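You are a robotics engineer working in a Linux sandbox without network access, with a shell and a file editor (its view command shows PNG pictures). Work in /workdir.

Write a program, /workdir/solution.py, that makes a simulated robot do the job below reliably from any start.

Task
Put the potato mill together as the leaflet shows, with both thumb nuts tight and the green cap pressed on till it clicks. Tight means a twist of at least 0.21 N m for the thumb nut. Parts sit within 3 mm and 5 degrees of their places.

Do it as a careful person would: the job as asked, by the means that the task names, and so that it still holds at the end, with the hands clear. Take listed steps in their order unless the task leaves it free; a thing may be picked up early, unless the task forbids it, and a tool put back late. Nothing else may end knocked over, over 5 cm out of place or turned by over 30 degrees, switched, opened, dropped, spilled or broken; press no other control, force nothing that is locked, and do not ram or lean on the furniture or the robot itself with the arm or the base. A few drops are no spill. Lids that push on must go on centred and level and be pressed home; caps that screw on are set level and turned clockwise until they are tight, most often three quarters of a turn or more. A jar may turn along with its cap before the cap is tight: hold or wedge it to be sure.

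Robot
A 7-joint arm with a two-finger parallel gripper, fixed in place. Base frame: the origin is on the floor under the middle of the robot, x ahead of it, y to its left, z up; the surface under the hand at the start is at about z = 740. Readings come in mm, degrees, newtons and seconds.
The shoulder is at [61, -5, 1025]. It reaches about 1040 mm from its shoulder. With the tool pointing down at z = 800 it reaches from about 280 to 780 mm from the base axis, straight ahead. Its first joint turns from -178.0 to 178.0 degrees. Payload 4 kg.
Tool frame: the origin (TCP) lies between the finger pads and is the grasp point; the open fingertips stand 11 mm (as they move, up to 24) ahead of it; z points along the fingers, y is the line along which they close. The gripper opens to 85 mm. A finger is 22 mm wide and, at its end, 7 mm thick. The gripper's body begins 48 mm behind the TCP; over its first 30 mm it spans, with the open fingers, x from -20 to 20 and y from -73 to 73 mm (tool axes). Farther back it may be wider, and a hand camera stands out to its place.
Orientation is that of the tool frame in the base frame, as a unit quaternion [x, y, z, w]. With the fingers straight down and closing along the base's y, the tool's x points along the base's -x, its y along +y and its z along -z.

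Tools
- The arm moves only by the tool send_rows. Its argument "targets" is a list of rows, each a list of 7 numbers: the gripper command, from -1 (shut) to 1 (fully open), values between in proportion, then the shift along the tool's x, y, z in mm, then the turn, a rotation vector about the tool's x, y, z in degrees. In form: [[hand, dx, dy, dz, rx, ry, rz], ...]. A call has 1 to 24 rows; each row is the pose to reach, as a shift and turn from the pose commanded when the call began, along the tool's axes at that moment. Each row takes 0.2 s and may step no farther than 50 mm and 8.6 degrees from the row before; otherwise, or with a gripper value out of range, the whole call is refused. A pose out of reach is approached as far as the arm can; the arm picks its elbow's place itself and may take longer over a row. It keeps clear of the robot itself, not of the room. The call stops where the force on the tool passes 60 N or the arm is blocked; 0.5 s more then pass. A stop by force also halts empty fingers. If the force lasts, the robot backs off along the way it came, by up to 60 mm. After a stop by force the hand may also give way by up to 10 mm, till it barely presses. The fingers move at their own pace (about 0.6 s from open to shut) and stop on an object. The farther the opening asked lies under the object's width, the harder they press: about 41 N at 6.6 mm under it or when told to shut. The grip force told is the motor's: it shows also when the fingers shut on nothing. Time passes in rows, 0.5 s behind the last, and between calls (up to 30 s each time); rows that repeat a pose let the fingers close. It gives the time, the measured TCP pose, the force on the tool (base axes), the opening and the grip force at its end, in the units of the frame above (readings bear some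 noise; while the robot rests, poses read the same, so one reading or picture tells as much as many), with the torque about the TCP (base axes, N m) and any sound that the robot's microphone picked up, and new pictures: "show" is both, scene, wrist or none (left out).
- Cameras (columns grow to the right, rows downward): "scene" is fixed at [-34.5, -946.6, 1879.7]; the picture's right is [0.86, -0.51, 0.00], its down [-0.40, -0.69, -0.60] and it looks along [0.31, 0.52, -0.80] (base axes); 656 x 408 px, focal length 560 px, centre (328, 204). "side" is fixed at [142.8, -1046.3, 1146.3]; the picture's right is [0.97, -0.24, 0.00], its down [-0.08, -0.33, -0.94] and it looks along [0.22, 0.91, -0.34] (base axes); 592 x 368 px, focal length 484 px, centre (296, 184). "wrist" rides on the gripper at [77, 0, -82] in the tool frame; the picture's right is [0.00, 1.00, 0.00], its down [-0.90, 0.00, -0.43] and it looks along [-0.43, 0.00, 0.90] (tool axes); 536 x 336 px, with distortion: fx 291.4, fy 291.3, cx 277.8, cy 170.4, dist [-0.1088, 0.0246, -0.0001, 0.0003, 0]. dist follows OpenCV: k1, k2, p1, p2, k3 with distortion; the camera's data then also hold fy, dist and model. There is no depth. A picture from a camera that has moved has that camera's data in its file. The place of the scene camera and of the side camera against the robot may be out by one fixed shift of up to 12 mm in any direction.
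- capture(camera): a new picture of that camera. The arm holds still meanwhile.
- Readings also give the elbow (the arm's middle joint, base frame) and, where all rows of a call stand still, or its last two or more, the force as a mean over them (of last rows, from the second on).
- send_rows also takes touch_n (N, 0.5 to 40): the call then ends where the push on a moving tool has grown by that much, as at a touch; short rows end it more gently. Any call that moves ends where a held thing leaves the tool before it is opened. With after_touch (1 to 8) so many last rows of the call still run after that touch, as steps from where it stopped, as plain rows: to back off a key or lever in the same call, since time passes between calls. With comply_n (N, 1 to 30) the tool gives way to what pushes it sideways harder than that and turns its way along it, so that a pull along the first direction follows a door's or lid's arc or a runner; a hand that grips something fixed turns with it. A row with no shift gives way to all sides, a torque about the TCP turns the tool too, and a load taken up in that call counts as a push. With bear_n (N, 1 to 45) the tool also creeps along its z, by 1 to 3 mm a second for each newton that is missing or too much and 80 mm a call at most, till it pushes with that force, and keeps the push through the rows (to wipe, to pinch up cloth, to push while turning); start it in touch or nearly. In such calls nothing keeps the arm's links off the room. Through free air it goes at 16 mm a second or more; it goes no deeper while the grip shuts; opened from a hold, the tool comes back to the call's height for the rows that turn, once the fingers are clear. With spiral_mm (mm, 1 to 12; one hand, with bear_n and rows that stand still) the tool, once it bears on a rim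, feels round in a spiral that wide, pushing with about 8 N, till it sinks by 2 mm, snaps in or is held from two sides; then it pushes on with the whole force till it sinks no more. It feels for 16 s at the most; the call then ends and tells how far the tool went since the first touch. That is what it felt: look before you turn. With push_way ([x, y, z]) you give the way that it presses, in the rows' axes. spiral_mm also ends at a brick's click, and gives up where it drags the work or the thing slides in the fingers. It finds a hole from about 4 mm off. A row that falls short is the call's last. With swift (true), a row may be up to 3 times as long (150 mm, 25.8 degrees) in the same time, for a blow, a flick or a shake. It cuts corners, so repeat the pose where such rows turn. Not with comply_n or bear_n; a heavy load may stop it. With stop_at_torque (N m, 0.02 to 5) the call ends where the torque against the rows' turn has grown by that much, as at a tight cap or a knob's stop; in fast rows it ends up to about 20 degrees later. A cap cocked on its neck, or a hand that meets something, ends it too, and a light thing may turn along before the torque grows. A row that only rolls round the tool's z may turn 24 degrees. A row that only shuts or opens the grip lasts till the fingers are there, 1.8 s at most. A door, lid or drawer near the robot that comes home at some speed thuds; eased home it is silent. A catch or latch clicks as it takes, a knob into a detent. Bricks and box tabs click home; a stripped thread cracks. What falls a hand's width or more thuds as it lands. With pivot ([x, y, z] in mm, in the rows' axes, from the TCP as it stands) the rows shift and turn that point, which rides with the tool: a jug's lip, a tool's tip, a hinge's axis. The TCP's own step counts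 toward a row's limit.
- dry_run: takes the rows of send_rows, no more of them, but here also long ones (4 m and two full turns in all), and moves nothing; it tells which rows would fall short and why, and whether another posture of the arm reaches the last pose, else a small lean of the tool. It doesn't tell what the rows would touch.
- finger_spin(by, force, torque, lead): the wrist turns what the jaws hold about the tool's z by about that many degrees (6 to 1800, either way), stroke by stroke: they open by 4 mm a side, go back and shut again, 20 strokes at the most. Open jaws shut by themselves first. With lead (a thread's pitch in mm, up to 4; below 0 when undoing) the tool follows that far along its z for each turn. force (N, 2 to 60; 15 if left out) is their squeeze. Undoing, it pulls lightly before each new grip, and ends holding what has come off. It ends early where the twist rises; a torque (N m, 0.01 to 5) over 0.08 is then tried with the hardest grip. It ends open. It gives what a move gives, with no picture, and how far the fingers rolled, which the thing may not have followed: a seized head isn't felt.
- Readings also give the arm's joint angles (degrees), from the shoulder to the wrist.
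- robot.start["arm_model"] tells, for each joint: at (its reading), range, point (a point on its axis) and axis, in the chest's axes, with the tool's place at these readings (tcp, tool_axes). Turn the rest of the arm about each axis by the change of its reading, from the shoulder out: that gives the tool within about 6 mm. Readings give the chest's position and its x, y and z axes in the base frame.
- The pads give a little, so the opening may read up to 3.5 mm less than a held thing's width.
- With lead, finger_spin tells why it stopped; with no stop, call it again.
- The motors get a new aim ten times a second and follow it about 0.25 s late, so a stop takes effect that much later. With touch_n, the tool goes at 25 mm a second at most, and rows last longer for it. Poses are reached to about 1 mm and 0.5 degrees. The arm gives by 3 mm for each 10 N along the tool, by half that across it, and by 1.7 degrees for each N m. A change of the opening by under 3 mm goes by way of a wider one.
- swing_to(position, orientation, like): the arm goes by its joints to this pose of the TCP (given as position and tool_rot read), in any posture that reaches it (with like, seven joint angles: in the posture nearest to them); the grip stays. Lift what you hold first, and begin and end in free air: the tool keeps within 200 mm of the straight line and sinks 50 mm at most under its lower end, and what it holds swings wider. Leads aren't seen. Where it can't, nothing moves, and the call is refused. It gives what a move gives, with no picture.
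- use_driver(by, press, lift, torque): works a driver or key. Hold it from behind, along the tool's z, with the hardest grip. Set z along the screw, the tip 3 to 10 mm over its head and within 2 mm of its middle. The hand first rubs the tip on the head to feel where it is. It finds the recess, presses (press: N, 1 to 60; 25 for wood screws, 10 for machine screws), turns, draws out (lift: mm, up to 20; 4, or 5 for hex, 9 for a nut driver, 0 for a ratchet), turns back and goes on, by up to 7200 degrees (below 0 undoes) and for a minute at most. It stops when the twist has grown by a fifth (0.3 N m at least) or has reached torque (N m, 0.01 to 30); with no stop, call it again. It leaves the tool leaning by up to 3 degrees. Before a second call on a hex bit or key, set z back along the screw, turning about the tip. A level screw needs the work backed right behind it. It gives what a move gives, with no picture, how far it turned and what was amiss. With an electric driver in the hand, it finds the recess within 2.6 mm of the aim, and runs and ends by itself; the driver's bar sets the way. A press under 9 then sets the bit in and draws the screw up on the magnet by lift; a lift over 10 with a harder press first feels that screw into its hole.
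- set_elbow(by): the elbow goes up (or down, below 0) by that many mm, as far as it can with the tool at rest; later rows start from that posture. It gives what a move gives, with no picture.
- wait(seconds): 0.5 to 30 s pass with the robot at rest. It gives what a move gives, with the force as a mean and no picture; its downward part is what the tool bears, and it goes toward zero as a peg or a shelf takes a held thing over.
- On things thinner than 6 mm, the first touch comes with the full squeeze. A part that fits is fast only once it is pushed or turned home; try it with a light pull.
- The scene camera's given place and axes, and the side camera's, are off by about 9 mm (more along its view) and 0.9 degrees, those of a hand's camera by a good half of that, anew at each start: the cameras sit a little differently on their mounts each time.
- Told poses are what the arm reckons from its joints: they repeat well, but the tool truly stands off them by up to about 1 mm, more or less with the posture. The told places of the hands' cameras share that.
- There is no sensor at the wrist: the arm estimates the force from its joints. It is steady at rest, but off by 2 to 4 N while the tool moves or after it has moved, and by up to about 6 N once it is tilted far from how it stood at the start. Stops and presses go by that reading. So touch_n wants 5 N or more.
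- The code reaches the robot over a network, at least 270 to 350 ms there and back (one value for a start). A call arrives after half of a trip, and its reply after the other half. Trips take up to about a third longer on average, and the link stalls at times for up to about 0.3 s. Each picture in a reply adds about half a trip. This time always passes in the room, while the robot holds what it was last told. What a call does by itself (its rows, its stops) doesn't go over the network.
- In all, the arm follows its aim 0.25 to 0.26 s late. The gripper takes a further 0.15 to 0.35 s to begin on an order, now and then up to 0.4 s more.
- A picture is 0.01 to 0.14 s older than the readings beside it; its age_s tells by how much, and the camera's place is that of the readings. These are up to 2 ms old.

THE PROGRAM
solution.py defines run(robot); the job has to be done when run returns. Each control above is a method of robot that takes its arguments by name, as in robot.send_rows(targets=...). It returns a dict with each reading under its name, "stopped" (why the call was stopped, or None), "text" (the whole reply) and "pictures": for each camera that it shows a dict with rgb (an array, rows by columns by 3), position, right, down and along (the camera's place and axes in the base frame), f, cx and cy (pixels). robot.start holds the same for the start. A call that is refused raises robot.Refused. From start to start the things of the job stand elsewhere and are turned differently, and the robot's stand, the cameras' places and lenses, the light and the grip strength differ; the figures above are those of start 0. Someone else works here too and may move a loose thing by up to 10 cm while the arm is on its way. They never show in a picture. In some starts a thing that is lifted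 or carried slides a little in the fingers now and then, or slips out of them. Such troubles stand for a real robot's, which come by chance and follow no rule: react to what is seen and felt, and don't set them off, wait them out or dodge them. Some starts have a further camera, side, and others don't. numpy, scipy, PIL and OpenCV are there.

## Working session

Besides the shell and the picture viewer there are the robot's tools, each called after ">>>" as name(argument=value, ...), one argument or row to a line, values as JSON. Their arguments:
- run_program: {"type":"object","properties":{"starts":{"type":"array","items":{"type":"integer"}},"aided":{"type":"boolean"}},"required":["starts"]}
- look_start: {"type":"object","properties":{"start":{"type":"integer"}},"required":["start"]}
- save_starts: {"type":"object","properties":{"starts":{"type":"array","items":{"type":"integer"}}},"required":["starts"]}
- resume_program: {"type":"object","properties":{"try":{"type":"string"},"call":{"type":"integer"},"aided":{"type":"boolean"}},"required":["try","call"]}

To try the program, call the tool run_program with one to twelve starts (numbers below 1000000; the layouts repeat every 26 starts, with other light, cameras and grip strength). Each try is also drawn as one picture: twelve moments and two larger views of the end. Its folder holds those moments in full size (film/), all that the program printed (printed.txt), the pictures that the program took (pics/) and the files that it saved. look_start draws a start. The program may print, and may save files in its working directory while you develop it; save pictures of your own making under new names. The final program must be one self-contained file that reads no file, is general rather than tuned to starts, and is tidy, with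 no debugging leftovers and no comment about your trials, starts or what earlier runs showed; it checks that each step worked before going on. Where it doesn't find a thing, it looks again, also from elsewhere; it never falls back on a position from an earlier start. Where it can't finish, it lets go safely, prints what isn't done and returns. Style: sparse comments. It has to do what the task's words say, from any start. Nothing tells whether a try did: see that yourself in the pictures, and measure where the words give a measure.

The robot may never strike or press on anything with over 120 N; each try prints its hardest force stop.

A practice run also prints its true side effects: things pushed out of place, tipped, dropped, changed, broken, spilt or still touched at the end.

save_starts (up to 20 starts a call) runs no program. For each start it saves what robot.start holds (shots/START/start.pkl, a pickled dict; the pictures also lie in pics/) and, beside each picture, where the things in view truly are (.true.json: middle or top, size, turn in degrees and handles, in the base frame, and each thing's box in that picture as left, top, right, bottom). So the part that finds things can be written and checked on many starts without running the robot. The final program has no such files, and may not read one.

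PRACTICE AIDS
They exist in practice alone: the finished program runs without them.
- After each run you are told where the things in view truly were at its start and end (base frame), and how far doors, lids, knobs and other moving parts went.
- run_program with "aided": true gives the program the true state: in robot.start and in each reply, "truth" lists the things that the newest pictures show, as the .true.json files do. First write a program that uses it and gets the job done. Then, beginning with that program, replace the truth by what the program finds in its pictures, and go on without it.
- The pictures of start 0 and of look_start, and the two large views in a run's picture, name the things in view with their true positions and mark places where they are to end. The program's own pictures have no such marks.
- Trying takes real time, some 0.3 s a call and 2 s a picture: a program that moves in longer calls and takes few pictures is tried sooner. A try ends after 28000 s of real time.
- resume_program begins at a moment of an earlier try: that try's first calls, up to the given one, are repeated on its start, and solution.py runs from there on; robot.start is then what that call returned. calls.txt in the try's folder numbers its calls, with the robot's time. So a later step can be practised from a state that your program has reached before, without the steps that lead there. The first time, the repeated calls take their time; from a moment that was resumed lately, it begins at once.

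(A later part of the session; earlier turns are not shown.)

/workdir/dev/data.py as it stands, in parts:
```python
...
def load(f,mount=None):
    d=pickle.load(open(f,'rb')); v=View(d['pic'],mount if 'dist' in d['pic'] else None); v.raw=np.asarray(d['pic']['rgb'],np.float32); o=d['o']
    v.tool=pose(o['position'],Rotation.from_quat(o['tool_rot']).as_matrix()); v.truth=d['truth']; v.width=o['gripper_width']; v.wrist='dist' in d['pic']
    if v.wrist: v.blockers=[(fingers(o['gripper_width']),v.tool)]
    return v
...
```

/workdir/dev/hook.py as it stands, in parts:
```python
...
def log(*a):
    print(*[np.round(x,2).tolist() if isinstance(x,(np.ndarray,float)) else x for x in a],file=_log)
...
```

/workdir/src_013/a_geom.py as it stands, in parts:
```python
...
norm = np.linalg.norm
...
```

```bash
cd /workdir && for s in 2 3 9 10 17 21; do echo "--- $s"; sed -n '/===== crank/,$p' runs/018_start$s/log.txt | grep -v '^  #' | grep -E '^(plan|in hand|mate|down|placed|TROUBLE|=====)' | cut -c1-190; done
```

```text
--- 2
===== crank 472 1183
plan [('crank', 0, 5)] 0
in hand 0.72 0.72 shift [-0.07, 0.38, 0.18] turn [0.15, -0.12, 0.45] TRUE-est [0.3, -1.6, 0.4] c [564, 457, 967] yaw -98.0/-98 tilt 0/0.4
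mate [6, 4] [0.54, 0.12, 0.0] [-0.02, 0.09, -0.57] TRUE-est [1.4, -0.5, -0.2] c [565, 458, 872] yaw 83.0/82 tilt 0/0.4
in hand 0.71 0.71 shift [-0.11, 0.03, 0.12] turn [0.03, -0.03, -0.02] TRUE-est [0.5, -1.7, -0.1] c [563, 457, 956] yaw -98.0/-98 tilt 0/0.3
mate [3, 3] [0.13, 0.04, 0.0] [-0.01, 0.02, 0.0] TRUE-est [1.8, -0.4, -0.2] c [565, 458, 872] yaw 83.0/82 tilt 0/0.5
down left 0.39 rise 25.5 [-0.08, 0.13] [1.4, 1.2, 0.7]
placed 0.65 [0.41, 0.66, 0.0] TRUE-est [0.6, -3.9, -0.2] c [564, 455, 919] yaw -98.0/-98 tilt 4/0.0
===== cap 494 1223
plan [('cap', 12, 4)] 0
in hand 0.57 0.57 shift [-0.34, 0.28, -0.54] turn [0.01, 0.12, 0.0] TRUE-est [1.0, -1.0, -0.4] c [561, 435, 951] yaw 14.0/-97 tilt 1/0.2
mate [87, 73] [0.88, 0.29, 0.0] [0.02, -0.45, 0.12] TRUE-est [1.5, -1.6, -0.2] c [565, 457, 872] yaw 82.0/82 tilt 2/0.8
in hand 0.63 0.63 shift [-0.09, 0.18, 0.0] turn [-0.01, 0.04, -0.0] TRUE-est [0.5, -1.0, 0.3] c [564, 457, 941] yaw 14.0/-97 tilt 1/0.2
mate [79, 72] [-0.03, 0.08, 0.0] [0.36, 0.1, -0.01] TRUE-est [1.4, -1.4, -0.2] c [565, 457, 872] yaw 82.0/82 tilt 2/1.0
down left 0.25 rise 11.5 [0.1, 0.01] [1.5, 0.1, 0.9]
placed 0.64 [0.65, 0.33, 0.0] TRUE-est [1.1, -1.3, 0.8] c [565, 457, 918] yaw 15.0/-97 tilt 1/0.2
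--- 3
===== crank 488 1184
plan [('crank', 0, 5)] 0
in hand 0.69 0.69 shift [-0.2, 0.5, 0.1] turn [-0.07, 0.4, 0.06] TRUE-est [-1.5, 1.9, 0.3] c [291, 550, 967] yaw 84.0/84 tilt 0/0.2
mate [145, 123] [0.21, -0.2, 0.0] [-0.91, 0.17, 0.15] TRUE-est [-0.7, 1.5, -0.5] c [262, 554, 872] yaw -96.0/84 tilt 0/0.1
in hand 0.69 0.69 shift [-0.07, -0.13, -0.56] turn [0.05, 0.04, -0.04] TRUE-est [-0.6, 1.5, -0.8] c [262, 553, 956] yaw 84.0/84 tilt 0/0.3
mate [95, 80] [-0.02, -0.12, 0.0] [-0.22, -0.01, 0.02] TRUE-est [-0.7, 1.4, -0.5] c [262, 554, 872] yaw -96.0/84 tilt 0/0.1
down left -0.08 rise 25.5 [0.6, -0.61] [-1.2, 0.1, 1.0]
placed 0.57 [0.5, -0.13, 0.0] TRUE-est [-1.2, 3.6, -0.5] c [262, 556, 919] yaw 84.0/84 tilt 5/0.0
===== cap 510 1223
plan [('cap', 0, 3)] 0
in hand 0.6 0.6 shift [-0.07, 0.39, 0.09] turn [0.05, 0.01, 0.0] TRUE-est [-0.8, 1.7, 0.5] c [260, 532, 951] yaw 61.0/-96 tilt 1/0.2
mate [60, 42] [0.03, -0.06, 0.0] [-0.0, -0.1, -0.35] TRUE-est [-0.6, 2.5, -0.5] c [262, 555, 872] yaw -96.0/84 tilt 0/0.1
in hand 0.66 0.66 shift [0.02, 0.01, 0.12] turn [-0.01, -0.01, -0.0] TRUE-est [-1.0, 2.3, 1.1] c [261, 555, 942] yaw 61.0/-96 tilt 1/0.2
mate [52, 46] [-0.23, -0.37, 0.0] [0.58, 0.2, -0.76] TRUE-est [-0.5, 3.3, -0.5] c [262, 555, 872] yaw -96.0/83 tilt 0/0.5
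down left 0.04 rise 11.5 [0.07, 0.1] [-1.9, 2.4, 0.9]
placed 0.39 [-0.24, 0.69, 0.0] TRUE-est [-1.4, 5.0, 0.5] c [261, 557, 918] yaw 62.0/-96 tilt 3/0.1
TROUBLE it does not show in its place
--- 9
===== crank 470 1206
plan [('crank', 0, 7)] 0
in hand 0.72 0.72 shift [-0.33, 0.77, 0.27] turn [0.11, 0.13, 0.04] TRUE-est [1.1, -0.4, -0.6] c [116, 630, 966] yaw 175.0/175 tilt 0/0.1
mate [151, 121] [0.43, -0.25, 0.0] [-0.2, 0.05, -0.4] TRUE-est [0.0, 0.6, 0.2] c [112, 600, 872] yaw 175.0/175 tilt 0/0.4
in hand 0.7 0.7 shift [-0.13, -0.06, 0.6] turn [0.09, 0.19, 0.19] TRUE-est [1.0, -0.6, 0.5] c [113, 599, 956] yaw 174.0/174 tilt 0/0.5
mate [94, 81] [0.09, -0.07, 0.0] [-0.17, -0.25, -0.02] TRUE-est [0.1, 0.5, 0.2] c [112, 600, 872] yaw 175.0/175 tilt 0/0.3
down left 0.24 rise 25.5 [-0.64, -0.2] [-1.6, -0.1, -0.9]
placed 0.62 [0.1, -0.35, 0.0] TRUE-est [-2.0, -0.2, 0.2] c [110, 599, 919] yaw 175.0/175 tilt 5/0.0
===== cap 492 1254
plan [('cap', 0, 3)] 0
TROUBLE it is not where it was
plan [('cap', -12, 4)] 0
in hand 0.74 0.74 shift [-0.13, 0.54, -0.01] turn [0.01, 0.03, -0.0] TRUE-est [0.1, 0.1, 0.1] c [111, 577, 951] yaw -19.0/-95 tilt 0/0.2
mate [227, 188] [-0.33, 0.33, 0.0] [0.63, -0.42, 0.2] TRUE-est [0.5, 1.6, 0.2] c [112, 600, 872] yaw 175.0/175 tilt 1/0.5
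in hand 0.68 0.68 shift [-0.06, 0.51, 0.04] turn [0.02, 0.04, -0.0] TRUE-est [0.1, 0.7, 0.1] c [112, 599, 940] yaw -19.0/-95 tilt 0/0.3
mate [455, 376] [0.06, 0.02, 0.0] [0.12, 0.02, 0.15] TRUE-est [0.4, 1.7, 0.2] c [112, 600, 872] yaw 175.0/175 tilt 1/0.6
down left 0.33 rise 11.5 [0.25, -0.08] [-2.0, 1.2, -0.2]
placed 0.62 [-0.57, 0.01, 0.0] TRUE-est [0.2, 2.0, 1.2] c [111, 600, 918] yaw -26.0/-95 tilt 1/0.0
--- 10
===== crank 540 1384
plan [('crank', 0, 5)] 0
in hand 0.77 0.77 shift [-0.02, 0.38, -0.12] turn [0.32, 0.04, -0.12] TRUE-est [-0.7, 1.4, 0.3] c [198, 453, 967] yaw 14.0/14 tilt 0/0.1
mate [138, 116] [-0.04, -0.25, 0.0] [-0.54, -0.48, 0.17] TRUE-est [-0.4, 1.6, -0.1] c [191, 483, 872] yaw -166.0/-166 tilt 0/0.5
in hand 0.79 0.79 shift [0.14, 0.16, -0.05] turn [-0.17, 0.14, -0.01] TRUE-est [-0.7, 1.6, 0.4] c [191, 482, 957] yaw 14.0/14 tilt 0/0.1
mate [88, 78] [0.13, -0.07, 0.0] [-0.22, -0.08, 0.13] TRUE-est [-0.4, 1.5, -0.1] c [191, 483, 872] yaw -166.0/-166 tilt 0/0.4
down left 0.01 rise 25.5 [0.27, -0.57] [-2.1, -0.6, -1.6]
placed 0.65 [0.57, -0.87, 0.0] TRUE-est [1.2, 2.4, -0.1] c [193, 483, 919] yaw 14.0/14 tilt 5/0.0
===== cap 562 1422
plan [('cap', -12, 5)] 0
in hand 0.63 0.63 shift [-0.02, 0.64, 0.11] turn [0.04, 0.01, -0.01] TRUE-est [-1.7, 1.2, 0.5] c [195, 461, 951] yaw 0.0/-76 tilt 1/0.1
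mate [253, 202] [0.2, 0.37, 0.0] [0.01, 0.8, -0.0] TRUE-est [-1.3, 1.1, -0.1] c [191, 483, 872] yaw -166.0/-166 tilt 1/0.4
in hand 0.69 0.69 shift [0.02, 0.01, 0.2] turn [0.01, 0.01, -0.0] TRUE-est [-0.8, 1.4, 0.0] c [192, 483, 940] yaw 0.0/-76 tilt 1/0.1
mate [540, 438] [-0.14, 0.04, 0.0] [0.09, 0.09, -0.01] TRUE-est [-1.2, 1.2, -0.1] c [191, 483, 872] yaw -166.0/-166 tilt 1/0.5
down left -0.06 rise 11.5 [-0.46, -0.26] [0.3, -1.3, 1.2]
placed 0.71 [-0.0, 0.78, 0.0] TRUE-est [-1.5, 1.5, 0.9] c [191, 484, 918] yaw -4.0/-76 tilt 2/0.1
--- 17
===== crank 506 1302
plan [('crank', 0, 6)] 0
in hand 0.49 0.69 shift [-0.46, 0.2, 5.26] turn [0.04, -3.06, -0.01] TRUE-est [-1.3, 1.2, 1.4] c [174, 625, 962] yaw 1.0/1 tilt 4/3.1
mate [137, 105] [0.22, -0.14, 0.0] [-0.02, -0.71, 1.23] TRUE-est [-0.6, 0.7, 0.2] c [173, 655, 872] yaw -178.0/-178 tilt 0/0.3
in hand 0.67 0.67 shift [-0.19, 0.08, 0.34] turn [-0.02, -0.06, 0.07] TRUE-est [-1.5, 1.1, 2.1] c [172, 655, 957] yaw 3.0/2 tilt 1/0.3
mate [75, 55] [0.22, -0.01, 0.0] [-0.05, -0.07, -0.04] TRUE-est [-0.8, 0.6, 0.2] c [173, 655, 872] yaw -178.0/-178 tilt 0/0.4
down left -0.25 rise 25.5 [0.08, 0.05] [1.0, -1.9, 1.8]
placed 0.67 [0.49, 0.68, 0.0] TRUE-est [0.9, 0.9, 0.2] c [175, 656, 919] yaw 3.0/2 tilt 5/0.0
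===== cap 528 1343
plan [('cap', 12, 7)] 0
in hand 0.59 0.59 shift [-0.27, 0.36, -0.31] turn [0.03, 0.06, 0.01] TRUE-est [-2.0, -0.1, -0.9] c [174, 631, 949] yaw 151.0/-88 tilt 1/0.3
mate [110, 95] [0.5, -0.18, 0.0] [-0.01, 0.64, -0.87] TRUE-est [-1.8, 0.8, 0.2] c [173, 655, 872] yaw -178.0/-178 tilt 1/0.3
in hand 0.52 0.52 shift [-0.04, -0.31, 0.03] turn [-0.01, 0.03, -0.0] TRUE-est [-1.3, -0.3, -0.2] c [173, 654, 940] yaw 151.0/-88 tilt 1/0.2
mate [200, 166] [-0.73, 0.25, 0.0] [-0.06, 0.07, -0.0] TRUE-est [-1.2, 0.5, 0.2] c [173, 655, 872] yaw -178.0/-178 tilt 1/0.4
down left 0.15 rise 11.5 [0.04, 0.06] [0.9, -0.7, 3.0]
placed 0.56 [1.1, -0.42, 0.0] TRUE-est [-1.4, 0.9, 1.2] c [174, 655, 918] yaw 156.0/-88 tilt 1/0.1
--- 21
===== crank 361 853
plan [('crank', 0, 5)] 0
in hand 0.66 0.66 shift [-0.2, 0.02, -0.45] turn [-0.09, -0.09, -0.15] TRUE-est [0.9, -0.6, -0.1] c [-14, 559, 966] yaw 3.0/3 tilt 0/0.1
mate [164, 128] [-0.68, -0.29, 0.0] [-0.13, 0.59, -0.47] TRUE-est [0.7, -0.9, 0.1] c [-13, 529, 872] yaw 3.0/-177 tilt 1/0.9
in hand 0.66 0.66 shift [-0.0, -0.09, -0.34] turn [-0.03, -0.02, -0.35] TRUE-est [0.3, -1.2, 0.1] c [-13, 528, 957] yaw 3.0/3 tilt 0/0.1
mate [123, 102] [-0.12, 0.06, 0.0] [-0.08, -0.36, -0.06] TRUE-est [1.1, -1.0, 0.1] c [-13, 529, 872] yaw 3.0/-177 tilt 1/0.5
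down left -0.14 rise 25.5 [-0.35, -0.16] [-0.3, -0.6, -2.9]
placed 0.59 [0.53, -0.27, 0.0] TRUE-est [2.5, -1.6, 0.0] c [-11, 528, 919] yaw 2.0/3 tilt 5/0.0
===== cap 383 893
plan [('cap', -12, 6)] 0
in hand 0.62 0.62 shift [-0.15, -0.2, -0.09] turn [-0.03, 0.03, 0.01] TRUE-est [0.3, -0.9, 1.3] c [-12, 507, 951] yaw -99.0/-86 tilt 0/0.1
mate [240, 176] [0.53, 0.05, 0.0] [0.8, 0.32, 0.19] TRUE-est [0.3, -0.4, 0.1] c [-13, 529, 872] yaw 3.0/-177 tilt 2/1.4
in hand 0.64 0.64 shift [-0.02, 0.51, 0.1] turn [-0.02, 0.03, 0.0] TRUE-est [-0.0, -1.6, 1.0] c [-13, 527, 942] yaw -99.0/-86 tilt 0/0.1
mate [484, 355] [0.04, 0.3, 0.0] [0.71, 0.83, -0.08] TRUE-est [-0.4, -0.1, 0.1] c [-13, 529, 872] yaw 3.0/-177 tilt 2/2.4
down left 0.41 rise 11.5 [-0.36, 0.05] [-0.4, -0.3, -1.3]
placed 0.62 [1.0, 1.73, 0.0] TRUE-est [-0.4, -0.6, 1.0] c [-11, 529, 918] yaw -107.0/-86 tilt 2/0.0
```

```bash
cd /workdir && ls runs/018_start21 | grep -v '^p[0-9]' | head -40; cat runs/018_start21/printed.txt | cut -c1-300 | head; python - <<'E'
import pickle,glob
for s in (2,3,9,10,17,21):
    f=sorted(glob.glob(f'/workdir/runs/018_start{s}/p0*.pkl'))[-1]
    d=pickle.load(open(f,'rb'))
    print(s,[(t['name'][:9],t['centre'],t['tilt']) for t in d['truth'] if t['name'] in('mill crank','end cap','paddle spindle','bridge bar','mill base')])
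print(d['truth'][0])
E
```

```text
calls.txt
film
film.png
log.txt
mount.npy
pics
printed.txt
solution.py
state0024.pkl
state0045.pkl
state0067.pkl
state0089.pkl
state0112.pkl
state0133.pkl
state0157.pkl
state0179.pkl
state0201.pkl
state0224.pkl
state0251.pkl
state0302.pkl
state0361.pkl
state0383.pkl
done
2 [('mill base', [565.0, 458.0, 821.0], 0), ('paddle sp', [565.0, 458.0, 872.0], 1), ('bridge ba', [565.0, 457.0, 884.0], 0), ('mill cran', [564.0, 456.0, 919.0], 5), ('end cap', [565.0, 457.0, 918.0], 1)]
3 [('mill base', [262.0, 555.0, 821.0], 0), ('paddle sp', [261.0, 555.0, 872.0], 2), ('bridge ba', [262.0, 555.0, 884.0], 0), ('mill cran', [261.0, 558.0, 919.0], 5), ('end cap', [261.0, 557.0, 918.0], 3)]
9 [('mill base', [112.0, 600.0, 821.0], 0), ('paddle sp', [112.0, 600.0, 872.0], 1), ('bridge ba', [112.0, 600.0, 884.0], 0), ('mill cran', [111.0, 599.0, 919.0], 1), ('end cap', [111.0, 600.0, 918.0], 1)]
10 [('mill base', [191.0, 482.0, 821.0], 0), ('paddle sp', [191.0, 483.0, 872.0], 1), ('bridge ba', [190.0, 483.0, 884.0], 0), ('mill cran', [192.0, 483.0, 919.0], 2), ('end cap', [191.0, 484.0, 918.0], 2)]
17 [('mill base', [173.0, 654.0, 821.0], 0), ('paddle sp', [174.0, 655.0, 872.0], 1), ('bridge ba', [173.0, 655.0, 884.0], 0), ('mill cran', [175.0, 655.0, 919.0], 3), ('end cap', [174.0, 655.0, 918.0], 1)]
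21 [('mill base', [-13.0, 528.0, 821.0], 0), ('paddle sp', [-12.0, 529.0, 872.0], 2), ('bridge ba', [-13.0, 528.0, 884.0], 0), ('mill cran', [-11.0, 529.0, 919.0], 3), ('end cap', [-11.0, 529.0, 918.0], 2)]
{'name': 'mill base', 'centre': [-13.0, 528.0, 821.0], 'size': [235.0, 140.0, 162.0], 'yaw': 4.0, 'tilt': 0, 'foot_top_z': [740.0, 902.0]}
```

```bash
cd /workdir && cat > dev/slips.py <<'E'
import re,sys,glob,pickle,numpy as np
for r in sys.argv[1:]:
    L=open(r+'/log.txt').read().split('\n'); base=None; kind=''; prev=[]; lean=''
    for i,l in enumerate(L):
        if l.startswith('found base') or l.startswith('found black'): pass
        m=re.search(r'^(mate|base now).* c \[(-?\d+), (-?\d+), 821\]',l)
        if m: base=np.array([int(m[2]),int(m[3])])
        if l.startswith('pick '): kind=l[5:].split(' lean')[0]; lean=l.split('lean ')[1].split()[0]; p0=i
        if l.startswith('TROUBLE') or l.startswith('FAILED') or l.startswith('CRASH'):
            c=[x for x in L[:i] if x.startswith('  #') and ' p [' in x][-1]; p=np.array(eval(re.search(r' p (\[.*?\])',c)[1]))
            print(r[5:],kind,lean,'|',l[:48],'|',c.split()[0],c.split()[1],'z',p[2],'d',None if base is None else int(np.linalg.norm(p[:2]-base)),'t',re.search(r' t (\S+)',c)[1])
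E
python dev/slips.py runs/013_start{0,1,2,3,5,6,9,10,11,12,14,16,17,18,19,20,21,22,23,24,25} 2>/dev/null| grep -v 'fingers met' | head -40; python dev/slips.py runs/018_* | grep -v 'fingers met'
```

```text
018_start11 bridge -36.0 | TROUBLE it slipped out of the fingers | #285 send_rows z 940.5 d 14 t 586.9
018_start11 bridge -36.0 | FAILED it was not found 381 818 | #380 swing_to z 1104.8 d 85 t 818.4
018_start17 cream sleeve 0.0 | TROUBLE it slipped out of the fingers | #184 swing_to z 999.2 d 172 t 377.5
018_start18 thumb nut 12.0 | TROUBLE its place is not where it was | #493 swing_to z 950.9 d 226 t 1052.2
018_start18 thumb nut -24.0 | TROUBLE its place is not where it was | #545 send_rows z 953.2 d 222 t 1159.8
018_start18 thumb nut 24.0 | FAILED it would not go into its place 609 1282 | #608 swing_to z 1105.5 d 120 t 1281.6
018_start19 black sleeve 0.0 | TROUBLE it slipped out of the fingers | #30 swing_to z 982.6 d None t 95.7
018_start19 thumb nut 0.0 | TROUBLE it is not where it was | #332 send_rows z 861.7 d 342 t 754.2
018_start19 thumb nut -12.0 | TROUBLE it is not where it was | #347 send_rows z 826.8 d 137 t 810.7
018_start19 thumb nut 0.0 | TROUBLE it is not where it was | #380 send_rows z 826.5 d 150 t 936.9
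018_start19 thumb nut -12.0 | TROUBLE it is not where it was | #521 send_rows z 828.0 d 133 t 1476.3
018_start19 thumb nut -12.0 | FAILED it would not go into its place 533 1528 | #532 swing_to z 1103.1 d 165 t 1528.2
018_start2 bridge 0.0 | TROUBLE the grip missed it | #265 send_rows z 827.2 d 196 t 562.5
018_start2 thumb nut -12.0 | TROUBLE it slipped out of the fingers | #384 send_rows z 894.4 d 393 t 933.7
018_start22 sieve disc 0.0 | TROUBLE it slipped out of the fingers | #118 send_rows z 895.4 d 439 t 250.1
018_start22 crank 24.0 | TROUBLE it does not go on | #403 send_rows z 973.6 d 9 t 906.5
018_start22 crank 36.0 | TROUBLE it slipped out of the fingers | #432 send_rows z 972.5 d 46 t 967.2
018_start22 crank 36.0 | FAILED it was not found 544 1376 | #543 swing_to z 1104.0 d 106 t 1376.0
018_start25 bowl 0.0 | TROUBLE it slipped out of the fingers | #73 send_rows z 977.4 d 282 t 174.1
018_start25 bowl 0.0 | FAILED it was not found 209 529 | #208 swing_to z 1104.3 d 251 t 529.1
018_start3 thumb nut 0.0 | TROUBLE the grip missed it | #362 send_rows z 827.7 d 393 t 811.7
018_start3 cap 0.0 | TROUBLE it does not show in its place | #530 send_rows z 971.3 d 3 t 1258.6
018_start3 cap 0.0 | FAILED it was not found 616 1466 | #615 swing_to z 1070.0 d 228 t 1466.5
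018_start5 thumb nut 0.0 | TROUBLE the arm was stopped: stopped in row 5: t | #392 send_rows z 889.5 d 294 t 924.4
018_start5 crank -12.0 | TROUBLE it is not where it was | #406 send_rows z 830.9 d 165 t 976.8
018_start5 crank 0.0 | TROUBLE its place is not where it was | #428 swing_to z 969.2 d 189 t 1034.7
018_start5 crank -24.0 | TROUBLE it is not where it was | #467 send_rows z 843.0 d 151 t 1126.1
018_start5 crank -12.0 | TROUBLE its place is not where it was | #489 swing_to z 970.5 d 184 t 1180.6
018_start5 crank 12.0 | TROUBLE it is not where it was | #509 send_rows z 833.5 d 167 t 1219.7
018_start5 crank 0.0 | TROUBLE its place is not where it was | #567 swing_to z 969.6 d 196 t 1379.0
018_start5 crank -24.0 | TROUBLE it is not where it was | #587 send_rows z 844.4 d 162 t 1416.8
018_start5 crank 0.0 | FAILED it would not go into its place 617 1505 | #616 swing_to z 1103.7 d 149 t 1505.2
018_start9 cap 0.0 | TROUBLE it is not where it was | #495 send_rows z 826.0 d 211 t 1265.0
```

```bash
cd /workdir && grep -B12 -A14 'the grip missed it' runs/018_start2/log.txt | cut -c1-220 | head -40; echo; grep -B10 -A16 'the grip missed it' runs/018_start3/log.txt | cut -c1-220 | grep -v capture
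```

```text
  #256 send_rows {'n': 2, 'to': [-0.3, 7.4, 0.1, -33.6, 0.0, 0.0, 0.0]} t 542.7 p [551.6, 448.8, 977.0] F [2, 1, -1] w 31.2 q [43, 43, 0, 56, 2, 68, -6]  
  #257 swing_to {} t 549.7 p [379.4, 523.5, 976.6] F [1, 1, 1] w 31.2 q [60, 46, 3, 50, -2, 84, -125]  
  #258 send_rows {'n': 6, 'to': [-0.3, -0.3, 0.4, 149.0, -0.1, -0.1, -0.0]} t 551.7 p [378.6, 522.9, 827.2] F [0, 1, 0] w 31.2 q [59, 52, 1, 65, -1, 63, -125]  
  #259 capture wrist
pick bridge lean 0.0 cost 4.49 support 0.9 moved 0.74 TRUE-est [1.7, -0.5, 0.0] c [396, 485, 746] yaw -67.0/113 tilt 0/0.0
  #260 send_rows {'n': 4, 'to': [-0.3, -0.2, -0.2, 32.5, 0.0, -0.2, -0.0]} t 553.9 p [378.4, 523.7, 794.5] F [0, 0, 1] w 31.2 q [59, 55, 1, 66, -1, 59, -125]  
  #261 send_rows {'touch_n': 9, 'n': 8, 'to': [-0.3, 0.9, -0.1, 27.8, 0.1, 0.3, -0.0]} t 556.3 p [379.4, 523.1, 767.0] F [0, 0, 2] w 31.2 q [59, 57, 1, 67, -1, 56, -125]  
  #262 send_rows {'n': 1, 'to': [-1.0, 0.0, 0.0, 0.0, 0.0, 0.0, 0.0]} t 557.9 p [379.5, 523.2, 767.0] F [0, 0, 2] w 0.0 q [59, 57, 1, 67, -1, 56, -125]  
width 0.0 17
  #263 send_rows {'n': 1, 'to': [-0.3, 0.0, 0.0, 0.0, 0.0, 0.0, 0.0]} t 559.3 p [379.5, 523.2, 767.1] F [0, 0, 2] w 30.8 q [59, 57, 1, 67, -1, 56, -125]  
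  #264 send_rows {'n': 4, 'to': [-0.3, 0.0, 0.0, -20.0, 0.0, 0.0, 0.0]} t 560.9 p [379.3, 522.8, 788.0] F [1, 0, 1] w 30.8 q [59, 55, 1, 67, -1, 58, -125]  
  #265 send_rows {'n': 4, 'to': [-0.3, 0.0, 0.0, -40.0, 0.0, 0.0, 0.0]} t 562.5 p [379.3, 522.9, 827.2] F [0, 1, 0] w 30.8 q [59, 52, 2, 65, -1, 63, -125]  
TROUBLE the grip missed it
  #266 send_rows {'n': 1, 'to': [-1.0, 0.0, 0.0, 0.0, 0.0, 0.0, 0.0]} t 564.2 p [379.3, 522.8, 827.1] F [0, 1, 0] w 0.0 q [59, 52, 2, 65, -1, 63, -125]  
  #267 send_rows {'n': 3, 'to': [-1.0, 0.1, -0.1, -68.5, 0.0, 0.0, 0.0]} t 565.6 p [379.5, 523.4, 896.4] F [0, 0, 1] w 0.0 q [60, 48, 2, 60, -2, 72, -125]  
  #268 swing_to {} t 571.7 p [292.7, 493.7, 992.8] F [2, 0, 1] w 0.0 q [75, 21, -3, 99, 36, 43, -25]  
  #269 capture wrist
  #270 swing_to {} t 574.6 p [353.6, 428.6, 1000.9] F [2, 1, 0] w 0.0 q [57, 12, -1, 112, 8, 23, -13]  
  #271 capture wrist
  #272 send_rows {'n': 5, 'to': [-1.0, 15.3, 102.5, 24.0, 23.1, -3.5, 1.7]} t 577.3 p [449.4, 384.1, 988.3] F [2, 2, 0] w 0.0 q [2, 30, -36, 97, -24, 41, 41]  
  #273 capture wrist
base now [0.03, -0.58, 0.0] TRUE-est [0.9, -0.5, 0.3] c [565, 458, 821] yaw -97.0/83 tilt 0/0.1
found bridge [57.8, 0.89] TRUE-est [1.3, -1.6, 0.0] c [367, 434, 746] yaw -71.0/109 tilt 0/0.0
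  #274 send_rows {'n': 1, 'to': [-1.0, 0.0, 0.0, 0.0, 0.0, 0.0, 0.0]} t 579.5 p [449.4, 383.9, 988.7] F [2, 2, 0] w 0.0 q [2, 30, -36, 97, -24, 41, 41]  
  #275 swing_to {} t 583.6 p [316.0, 501.2, 975.3] F [1, 0, 1] w 0.0 q [71, 32, 0, 77, 16, 64, 0]  
  #276 capture wrist
  #277 swing_to {} t 587.7 p [269.7, 388.4, 967.0] F [2, 3, 0] w 0.0 q [59, 6, -5, 127, 13, 14, 34]  

  #355 send_rows {'n': 7, 'to': [0.0, -0.6, -0.1, 193.3, -0.1, -0.2, 0.0]} t 800.1 p [596.7, 351.3, 826.9] F [-1, 0, 3] w 43.2 q [33, 57, -1, 56, 1, 68, 27]  
pick thumb nut lean 0.0 cost 3.67 support 0.89 moved 1.21 TRUE-est [-0.5, 1.8, -0.5] c [599, 352, 747] yaw 97.0/-120 tilt 0/0.0
  #357 send_rows {'n': 4, 'to': [0.0, 0.6, 1.6, 32.1, -0.1, -0.1, 0.1]} t 802.2 p [598.3, 350.4, 795.4] F [-2, 0, 3] w 43.2 q [33, 59, -1, 57, 1, 64, 26]  
  #358 send_rows {'touch_n': 9, 'n': 9, 'to': [0.0, 0.7, -0.4, 28.6, 0.3, 0.2, 0.1]} t 804.8 p [598.6, 350.8, 766.7] F [-1, -1, 2] w 43.2 q [32, 61, -1, 58, 1, 61, 27]  
  #359 send_rows {'n': 1, 'to': [-1.0, 0.0, 0.0, 0.0, 0.0, 0.0, 0.0]} t 806.9 p [598.7, 350.8, 767.1] F [-1, -1, 2] w 0.0 q [32, 61, -1, 58, 1, 61, 27]  
width 0.0 29
  #360 send_rows {'n': 1, 'to': [0.0, 0.0, 0.0, 0.0, 0.0, 0.0, 0.0]} t 808.5 p [598.7, 350.8, 767.1] F [-2, -1, 2] w 42.8 q [32, 61, -1, 58, 1, 61, 27]  
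  #361 send_rows {'n': 4, 'to': [0.0, 0.0, 0.0, -20.0, 0.0, 0.0, 0.0]} t 810.1 p [598.7, 351.0, 787.0] F [-1, 1, 1] w 42.8 q [32, 60, -1, 57, 1, 63, 27]  
  #362 send_rows {'n': 4, 'to': [0.0, 0.0, 0.0, -40.0, 0.0, 0.0, 0.0]} t 811.7 p [598.9, 351.0, 827.7] F [-3, -1, -1] w 42.8 q [32, 57, -1, 55, 1, 68, 27]  
TROUBLE the grip missed it
  #363 send_rows {'n': 1, 'to': [-1.0, 0.0, 0.0, 0.0, 0.0, 0.0, 0.0]} t 813.4 p [598.7, 351.1, 827.0] F [-3, 0, 0] w 0.0 q [32, 57, -1, 55, 1, 68, 26]  
  #364 send_rows {'n': 3, 'to': [-1.0, -0.1, -0.1, -68.3, 0.0, 0.0, 0.0]} t 814.8 p [598.9, 351.6, 895.8] F [-2, 1, 0] w 0.0 q [32, 53, -1, 50, 1, 77, 26]  
  #365 swing_to {} t 819.9 p [499.7, 409.8, 987.4] F [-2, 0, 4] w 0.0 q [60, 31, 0, 88, 44, 52, -54]  
  #367 send_rows {'n': 5, 'to': [-1.0, -15.6, 95.4, 16.9, 17.0, 0.3, 15.2]} t 822.2 p [536.8, 319.0, 1001.3] F [-2, 0, 2] w 0.0 q [32, 20, -9, 102, 24, 29, -36]  
base now [0.0, 0.0, 0.0] TRUE-est [-1.1, 2.5, 0.3] c [262, 555, 821] yaw -96.0/84 tilt 0/0.2
found thumb nut [32.1, 0.87] TRUE-est [0.1, 1.9, -0.5] c [613, 438, 747] yaw 99.0/0 tilt 0/0.0
  #369 send_rows {'n': 1, 'to': [-1.0, 0.0, 0.0, 0.0, 0.0, 0.0, 0.0]} t 824.1 p [537.0, 319.0, 1001.0] F [-2, 0, 3] w 0.0 q [32, 20, -8, 101, 24, 29, -36]  
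  #370 swing_to {} t 827.4 p [508.6, 301.0, 966.5] F [-1, 0, 2] w 0.0 q [38, 17, 2, 127, -19, -12, -32]  
  #372 swing_to {} t 832.7 p [544.4, 345.5, 972.0] F [-3, 1, 1] w 0.0 q [43, 26, 2, 95, 22, 34, -103]  
  #374 swing_to {} t 839.8 p [565.8, 424.6, 954.2] F [-2, 0, 2] w 0.0 q [40, 34, -1, 83, 5, 35, 8]  
  #376 swing_to {} t 842.3 p [553.2, 395.3, 1101.3] F [-3, 0, 2] w 0.0 q [42, 22, 1, 77, 4, 50, -11]  
```

```bash
cd /workdir && for s in 5 18 9; do echo "--- $s"; awk '/^stroke/{c++} c==1' runs/018_start$s/log.txt | sed '/=====/,$d' | sed -E 's/.*(#[0-9]+) ([a-z_]+) .*( q \[[^]]*\]).*/\1\3/' | grep -v '^wrench' | tr '\n' ' ' | cut -c1-2300; echo; done
```

```text
--- 5
stroke 0.0 12 [72.03, 41.54, 0.0, 69.86, -0.03, 68.44, 90.62] [72.03, 41.54, 0.0, 69.86, -0.03, 68.44, -85.38] #303 q [72, 39, 1, 62, -1, 78, -58] #304 q [71, 40, -2, 65, 1, 76, 90] #305 q [71, 41, -1, 69, 1, 69, 91] #306 q [71, 42, -1, 69, 1, 69, 90] #307 q [46, 55, -61, 68, 47, 81, 61] #308 q [46, 55, -61, 68, 47, 82, 61] #309 q [46, 55, -61, 68, 47, 81, 61] #310 q [46, 55, -61, 68, 47, 81, 61] #311 q [46, 55, -61, 68, 47, 81, 61] #312 q [46, 55, -61, 68, 47, 81, 61] #313 q [46, 55, -61, 68, 47, 81, 61] #314 q [46, 55, -61, 68, 47, 81, 61] #315 q [46, 55, -61, 68, 47, 82, 61] #316 q [46, 55, -61, 68, 47, 81, 61] #317 q [46, 55, -61, 68, 47, 81, 61] #318 q [46, 55, -61, 68, 47, 81, 61] #319 q [46, 55, -61, 68, 47, 81, 60] #320 q [46, 55, -61, 68, 47, 82, 61] #321 q [47, 54, -58, 68, 44, 80, 49] #322 q [47, 54, -58, 68, 45, 80, 50] #323 q [45, 58, -68, 68, 53, 84, 58] #324 q [45, 58, -68, 67, 53, 85, 58] #325 q [46, 56, -63, 68, 48, 82, 35] #326 q [46, 56, -63, 68, 48, 82, 35] #327 q [44, 62, -76, 68, 59, 89, 55] #328 q [44, 62, -76, 68, 59, 89, 55] #329 q [44, 60, -71, 68, 55, 86, 30] #330 q [44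, 60, -71, 68, 55, 86, 30] #331 q [43, 63, -77, 68, 60, 89, 54] #332 q [45, 59, -79, 62, 58, 96, 57]   #333 capture wrist placed 0.84 [0.25, 1.06, 0.0] TRUE-est [-0.8, 0.2, 0.2] c [236, 546, 897] yaw 153.0/-1 tilt 0/0.2 

--- 18
stroke 0.0 12 [91.56, 30.38, -0.0, 90.73, 0.06, 58.81, 91.33] [91.56, 30.38, -0.0, 90.73, 0.06, 58.81, -84.67] #288 q [95, 34, -5, 72, 11, 82, 40] #289 q [89, 28, -4, 86, 2, 66, 90] #290 q [88, 30, -5, 90, 3, 60, 90] #291 q [90, 30, -3, 90, 2, 59, 90] #292 q [54, 52, -73, 89, 51, 77, 50] #293 q [56, 47, -65, 89, 44, 72, 55] #294 q [55, 48, -68, 89, 46, 74, 53] #295 q [56, 47, -66, 89, 45, 73, 55] #296 q [54, 52, -73, 89, 50, 77, 50] #297 q [56, 47, -65, 90, 44, 72, 54] #298 q [55, 48, -68, 89, 46, 74, 53] #299 q [56, 47, -65, 89, 44, 72, 55] #300 q [55, 48, -68, 89, 47, 74, 53] #301 q [56, 47, -65, 89, 45, 73, 54] #302 q [54, 52, -73, 89, 50, 77, 50] #303 q [56, 47, -65, 90, 44, 72, 55] #304 q [55, 48, -68, 89, 46, 74, 53] #305 q [55, 48, -68, 89, 46, 74, 53] #306 q [57, 46, -64, 89, 43, 72, 39] #307 q [57, 46, -64, 89, 43, 72, 40] #308 q [54, 53, -74, 89, 52, 78, 50] #309 q [54, 52, -74, 89, 51, 78, 50] #310 q [60, 42, -54, 89, 35, 68, -25] #311 q [60, 42, -54, 89, 35, 68, -25] #312 q [52, 64, -91, 89, 64, 91, 40] #313 q [52, 64, -91, 89, 64, 91, 40] #314 q [53, 61, -86, 89, 61, 87, 17] #315 q [53, 61, -86, 89, 61, 87, 17] #316 q [53, 65, -92, 89, 65, 92, 40] #317 q [53, 65, -92, 89, 65, 92, 40] #318 q [53, 58, -82, 89, 58, 84, -12] #319 q [53, 58, -82, 89, 58, 84, -12] #320 q [53, 66, -93, 89, 66, 93, 40] #321 q [53, 61, -96, 83, 62, 98, 43]   #322 capture wrist placed 0.83 [-1.83, 0.38, 0.0] TRUE-est [0.6, 0.4, -0.1] c [46, 483, 897] yaw 84.0/171 tilt 0/0.1 

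--- 9
stroke 0.0 12 [93.9, 47.09, 0.0, 58.72, -0.01, 74.33, 85.3] [93.9, 47.09, 0.0, 58.72, -0.01, 74.33, -90.7] #285 q [92, 45, -4, 51, 3, 84, 65] #286 q [91, 46, -6, 53, 4, 82, 83] #287 q [91, 47, -6, 58, 5, 76, 83] #288 q [91, 47, -6, 58, 5, 75, 83] #289 q [71, 61, -66, 57, 53, 88, 58] #290 q [71, 61, -66, 58, 53, 88, 58] #291 q [71, 61, -67, 57, 53, 88, 58] #292 q [71, 61, -66, 58, 53, 88, 58] #293 q [71, 61, -67, 57, 53, 88, 58] #294 q [71, 61, -66, 58, 53, 88, 58] #295 q [71, 61, -66, 58, 53, 88, 58] #296 q [71, 61, -66, 57, 53, 88, 58] #297 q [71, 61, -66, 57, 53, 88, 58] #298 q [71, 61, -66, 58, 53, 88, 58] #299 q [71, 61, -66, 58, 53, 88, 58] #300 q [71, 61, -66, 58, 53, 88, 58] #301 q [71, 61, -66, 58, 53, 88, 58] #302 q [71, 61, -66, 57, 53, 88, 58] #303 q [74, 56, -51, 58, 40, 82, -24] #304 q [74, 56, -51, 57, 40, 82, -25] #305 q [71, 62, -67, 58, 54, 88, 58] #306 q [71, 62, -67, 57, 54, 88, 58] #307 q [74, 56, -52, 57, 41, 83, -24] #308 q [74, 56, -52, 58, 41, 82, -25] #309 q [71, 62, -68, 57, 55, 89, 57] #310 q [71, 62, -68, 56, 55, 90, 57] #311 q [74, 57, -55, 57, 43, 84, -26] #312 q [74, 57, -54, 57, 43, 84, -26] #313 q [71, 63, -70, 57, 57, 90, 57] #314 q [71, 63, -70, 57, 56, 90, 57] #315 q [73, 58, -57, 57, 45, 84, -26] #316 q [73, 58, -56, 57, 45, 85, -27] #317 q [70, 64, -73, 57, 59, 91, 56] #318 q [70, 64, -73, 58, 59, 91, 56] #319 q [72, 59, -60, 58, 48, 85, -19] #320 q [72, 59, -60, 58, 48, 85, -19] #321 q [70, 64, -74, 57, 60, 91, 55] #322 q [70, 64, -74, 57, 60, 91, 55] #323 q [72, 59, -61, 57, 48, 86, -28] #324 q [72, 59, -61, 57, 48, 86, -28] #325 q [70, 65, -76, 58, 62, 92, 55] #326 q [70, 65, -76, 57, 61, 92, 55] #327 q [72, 60, -63, 57, 51, 87, -28] #328 q [72, 60, -63, 57, 51, 87, -29] #329 q [69, 66, -78, 57, 63, 93, 54] #330 q [70, 66, -78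, 57, 63, 93, 54] #331 q [71, 61, -66, 57, 53, 88, -29] #332 q [71, 61, -66, 57, 52, 88, -30] #333 q [70, 66, -79, 57, 64, 94, 54] #334 q [70, 66, -79, 57, 64, 94, 54] #335 q [71, 61, -67, 58, 54, 88, -30] #336 q [71, 61, -67, 57, 54, 88, -31] #337 q [70, 67, -80, 57, 65, 95, 54] #338 q [70, 67, -80, 57, 65, 95, 54] #339 q [71, 62, -69, 57, 56, 89, -31] #340 q [71, 62, -69, 57, 56, 89, -31] #341 q [70, 68, -82, 57, 66, 96, 54] #342 q [70, 68, -82, 57, 66, 96, 53] #343 q [70, 63, -72, 57, 58, 90, -3
```

```bash
cd /workdir && ls runs | tr '\n' ' '; echo; python dev/slips.py runs/011_* runs/012_* runs/013_start{2,10,12,14,17,20,23,24} 2>/dev/null | cut -c1-130 | head -50
```

```text
002_start1 004_start0 005_start0 006_start1 006_start10 006_start11 006_start2 007_start10 008_start0 008_start1 008_start10 008_start11 008_start2 008_start3 008_start4 008_start5 008_start6 008_start7 008_start8 008_start9 009_start0 009_start1 009_start6 010_start0 010_start1 010_start6 011_start0 011_start1 011_start6 012_start12 012_start13 012_start16 012_start18 012_start20 012_start23 013_start10 013_start12 013_start14 013_start15 013_start17 013_start2 013_start20 013_start23 013_start24 013_start4 013_start7 013_start8 014_start20 015_start20 016_start10 017_start10 018_start10 018_start11 018_start17 018_start18 018_start19 018_start2 018_start21 018_start22 018_start25 018_start3 018_start5 018_start9 
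011_start0 sieve disc 0.0 | TROUBLE it slipped out of the fingers | #117 send_rows z 970.4 d None t 229.2
011_start0 thumb nut 12.0 | TROUBLE it slipped out of the fingers | #304 finger_spin z 937.7 d None t 748.2
011_start0 thumb nut 0.0 | TROUBLE it slipped out of the fingers | #315 send_rows z 956.3 d None t 763.5
011_start0 thumb nut 0.0 | TROUBLE it slipped out of the fingers | #326 send_rows z 957.8 d None t 778.8
011_start0 thumb nut 0.0 | FAILED gave up | #328 send_rows z 1020.5 d None t 781.6
012_start12 black sleeve 0.0 | TROUBLE it slipped out of the fingers | #52 swing_to z 985.5 d 72 t 134.2
012_start12 black sleeve 0.0 | FAILED no grip was found for it | #58 send_rows z 989.8 d 78 t 144.2
012_start13 black sleeve 0.0 | TROUBLE it slipped out of the fingers | #48 swing_to z 985.1 d None t 132.1
012_start13 thumb nut 12.0 | FAILED it does not get tight | #495 send_rows z 917.5 d 92 t 1144.5
012_start16 bridge 0.0 | TROUBLE it slipped out of the fingers | #230 send_rows z 944.0 d 160 t 471.0
012_start16 thumb nut 0.0 | FAILED it does not get tight | #496 send_rows z 917.7 d 93 t 1174.4
012_start18 black sleeve -114 | TROUBLE it is not where it was | #45 send_rows z 823.5 d 245 t 142.6
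012_start18 bowl 0.0 | TROUBLE it does not show in its place | #113 send_rows z 878.3 d 66 t 293.9
012_start18 thumb nut -12.0 | FAILED it does not get tight | #383 send_rows z 918.0 d 83 t 926.4
012_start20 black sleeve 12.0 | FAILED no grip was found for it | #58 send_rows z 926.2 d 85 t 147.0
012_start23 bowl 0.0 | TROUBLE it does not show in the fingers | #98 send_rows z 983.2 d 58 t 226.2
012_start23 brass collar -12.0 | TROUBLE it slipped out of the fingers | #300 swing_to z 972.4 d 16 t 630.1
012_start23 brass collar -12.0 | FAILED no grip was found for it | #308 send_rows z 990.5 d 116 t 644.2
013_start2 spindle -51 | TROUBLE it does not go on | #192 send_rows z 952.1 d 19 t 432.0
013_start2 spindle -114 | TROUBLE it slipped out of the fingers | #302 send_rows z 808.2 d 257 t 628.3
013_start2 spindle -51 | TROUBLE it slipped out of the fingers | #320 send_rows z 803.2 d 279 t 676.9
013_start2 spindle -114 | FAILED it would not go into its place 359 754 | #359 send_rows z 831.3 d 245 t 754.2
013_start10 black sleeve -45 | TROUBLE it is not where it was | #86 send_rows z 810.7 d 186 t 208.1
013_start12 bowl 0.0 | TROUBLE it slipped out of the fingers | #73 send_rows z 925.1 d 338 t 167.6
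013_start12 hopper 0.0 | TROUBLE it is not where it was | #106 send_rows z 853.8 d 336 t 224.6
013_start17 black sleeve 12.0 | TROUBLE it has slid too far in the fingers | #39 send_rows z 879.4 d 91 t 114.8
013_start17 black sleeve 24.0 | TROUBLE it does not go on | #81 send_rows z 993.8 d 143 t 193.3
013_start17 black sleeve 24.0 | TROUBLE it does not go on | #133 send_rows z 985.3 d 141 t 293.0
013_start17 black sleeve 24.0 | TROUBLE it does not go on | #181 send_rows z 993.1 d 136 t 379.5
013_start17 black sleeve 24.0 | TROUBLE it does not go on | #229 send_rows z 993.4 d 136 t 467.3
013_start17 black sleeve 24.0 | TROUBLE it does not go on | #279 send_rows z 1000.3 d 123 t 565.5
013_start17 black sleeve -36.0 | TROUBLE its place is not where it was | #310 send_rows z 992.9 d 118 t 626.6
013_start17 black sleeve -36.0 | TROUBLE its place is not where it was | #343 send_rows z 981.6 d 106 t 697.8
013_start17 black sleeve -36.0 | FAILED the arm was stopped: stopped in row 9: th | #347 send_rows z 933.0 d 167 t 705.2
013_start20 hopper 0.0 | TROUBLE it is not where it was | #92 send_rows z 853.5 d 262 t 218.4
```

```bash
cd /workdir && sed -n '/===== bridge/,/TROUBLE/p' runs/018_start11/log.txt | cut -c1-215 | grep -v capture | head -50
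```

```text
===== bridge 260 537
plan [('bridge', -36, 12)] 0
  #261 send_rows {'n': 1, 'to': [0.1, 0.0, 0.0, 0.0, 0.0, 0.0, 0.0]} t 539.0 p [394.0, -158.4, 940.4] F [2, 0, 0] w 47.9 q [-28, 8, -1, 121, -4, 39, 16]  
  #262 send_rows {'n': 3, 'to': [0.1, 7.5, 0.1, -35.2, 0.0, 0.0, 0.0]} t 540.5 p [393.5, -158.5, 976.5] F [3, -1, 0] w 47.9 q [-28, 5, -1, 116, -3, 47, 16]  
  #263 swing_to {} t 544.0 p [275.7, -201.6, 976.1] F [2, -1, 2] w 47.9 q [-68, 20, 2, 108, -26, 80, -34]  
  #264 send_rows {'n': 6, 'to': [0.1, 93.6, 1.1, 128.7, -0.2, 0.0, 0.1]} t 546.1 p [274.1, -200.8, 817.0] F [1, -1, 3] w 47.9 q [-69, 38, 0, 117, -30, 56, -21]  
pick bridge lean -36.0 cost 11.87 support 0.88 moved 0.68 TRUE-est [0.9, -0.4, 0.0] c [296, -156, 746] yaw -84.0/96 tilt 0/0.0
  #266 send_rows {'n': 4, 'to': [0.1, 0.2, -1.5, 32.4, 0.2, -0.1, 0.1]} t 548.3 p [283.3, -184.6, 790.6] F [2, -2, 4] w 47.9 q [-68, 42, -1, 120, -33, 50, -19]  
  #267 send_rows {'touch_n': 9, 'n': 9, 'to': [0.1, -0.2, 0.3, 28.2, 0.0, -0.0, -0.4]} t 550.9 p [290.5, -169.1, 768.6] F [2, -2, 3] w 47.9 q [-68, 45, -3, 122, -36, 45, -16]  
  #268 send_rows {'n': 1, 'to': [-1.0, 0.0, 0.0, 0.0, 0.0, 0.0, 0.0]} t 552.9 p [290.1, -168.6, 769.6] F [2, -1, 6] w 33.3 q [-68, 45, -3, 122, -36, 45, -16]  
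width 33.3 34
  #269 send_rows {'n': 5, 'to': [-1.0, -20.7, -0.1, -28.3, 0.0, 0.0, 0.0]} t 554.7 p [289.9, -168.9, 803.5] F [1, -1, -1] w 33.3 q [-66, 39, -2, 122, -34, 50, -20]  
  #270 send_rows {'n': 10, 'to': [-1.0, -131.6, 24.1, -171.7, 0.0, 0.0, 0.0]} t 558.9 p [269.6, -153.9, 1019.2] F [2, -2, 0] w 33.3 q [-65, 11, 3, 111, -26, 85, -38]  
  #271 swing_to {} t 564.4 p [417.7, -148.9, 1019.5] F [0, -1, 0] w 33.3 q [1, 23, 0, 94, 31, 84, 51]  
  #272 send_rows {'n': 3, 'to': [-1.0, 28.0, 0.1, 39.2, 0.1, 0.0, 0.1]} t 565.8 p [417.2, -149.7, 971.1] F [3, 1, 0] w 33.3 q [1, 26, 0, 98, 32, 77, 47]  
in hand 0.49 0.49 shift [0.14, -0.02, -0.44] turn [-0.03, -0.08, 0.11] TRUE-est [1.4, 0.6, 0.2] c [410, -162, 948] yaw 86.0/-89 tilt 0/0.2
mate [29, 26] [0.38, -1.57, 0.39] [-0.0, 0.0, 0.15] TRUE-est [1.2, 0.2, -0.2] c [411, -164, 821] yaw -89.0/91 tilt 0/0.2
  #274 send_rows {'n': 2, 'to': [-1.0, 4.9, 1.6, 8.2, -0.1, 0.2, -0.2]} t 568.1 p [418.4, -151.8, 961.7] F [2, 0, -1] w 33.3 q [1, 27, 0, 99, 32, 76, 46]  
in hand 0.48 0.48 shift [0.11, -0.04, -0.23] turn [0.11, 0.01, 0.14] TRUE-est [2.1, 0.7, -0.1] c [412, -163, 938] yaw 86.0/-89 tilt 0/0.2
mate [48, 43] [0.05, -0.07, 0.04] [-0.0, -0.01, -0.07] TRUE-est [1.2, 0.2, -0.2] c [411, -164, 821] yaw -89.0/91 tilt 0/0.2
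  #276 send_rows {'n': 3, 'to': [-1.0, 4.1, -0.0, 6.7, -0.1, 0.1, -0.3]} t 570.7 p [417.7, -151.7, 953.8] F [2, -1, 1] w 33.3 q [1, 28, 0, 100, 32, 74, 46]  
  #277 send_rows {'touch_n': 10, 'n': 8, 'to': [-1.0, 6.1, 0.6, 9.1, 0.4, -0.4, 0.1]} t 573.1 p [418.2, -152.0, 943.0] F [2, 0, -2] w 33.3 q [1, 29, 0, 100, 32, 73, 45]  
  #278 send_rows {'touch_n': 18, 'n': 7, 'to': [-1.0, 16.9, 0.1, 23.7, -0.1, 0.1, -0.2]} t 575.0 p [418.6, -152.2, 931.7] F [1, -1, 2] w 33.3 q [1, 30, 0, 101, 33, 72, 44] stopped in row 5: the force on the tool cha
down left 23.85 rise 42.0 [0.52, 0.11] [1.1, -1.1, 1.8]
  #279 send_rows {'n': 7, 'to': [-1.0, -17.8, -0.2, -24.2, 0.0, 0.0, 0.0]} t 577.2 p [417.7, -152.6, 962.1] F [0, 0, -2] w 33.3 q [1, 28, 0, 99, 32, 76, 46]  
  #280 send_rows {'n': 2, 'to': [-1.0, 0.5, 0.2, -0.1, -0.4, 0.3, -0.0]} t 578.5 p [418.9, -152.1, 961.2] F [0, 1, -1] w 33.3 q [0, 27, 0, 99, 32, 76, 47]  
in hand 0.49 0.49 shift [0.04, 0.07, -0.06] turn [-0.07, 0.13, 0.14] TRUE-est [2.4, 0.5, 0.1] c [413, -164, 938] yaw 86.0/-89 tilt 1/0.4
mate [62, 54] [-0.16, -0.08, -0.03] [0.0, 0.0, 0.03] TRUE-est [1.4, 0.3, -0.2] c [411, -164, 821] yaw -89.0/91 tilt 0/0.2
  #282 send_rows {'n': 3, 'to': [-1.0, 4.4, -1.0, 6.4, 0.1, -0.3, 0.1]} t 581.1 p [417.3, -151.8, 953.5] F [3, 1, 1] w 33.3 q [1, 28, 0, 100, 32, 74, 45]  
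  #283 send_rows {'touch_n': 10, 'n': 8, 'to': [-1.0, 6.8, 0.5, 8.8, 0.1, -0.2, -0.3]} t 583.6 p [418.3, -151.8, 942.6] F [1, 2, -1] w 33.3 q [1, 29, 0, 100, 32, 73, 44]  
  #284 send_rows {'touch_n': 18, 'n': 7, 'to': [-1.0, 17.2, -0.3, 23.6, -0.1, 0.2, -0.3]} t 585.5 p [418.6, -152.3, 932.0] F [3, 1, 4] w 33.3 q [1, 30, 0, 102, 33, 72, 44] stopped in row 5: the force on the tool cha
down left 24.58 rise 42.0 [0.71, -0.57] [2.7, 1.2, 4.0]
  #285 send_rows {'n': 6, 'to': [-1.0, -17.4, -0.1, -23.6, 0.0, 0.0, 0.0]} t 586.9 p [418.4, -151.4, 940.5] F [1, 0, 0] w 0.0 q [1, 29, 0, 101, 33, 73, 45] stopped in row 3: the held thing left the tool; the command
TROUBLE it slipped out of the fingers
```

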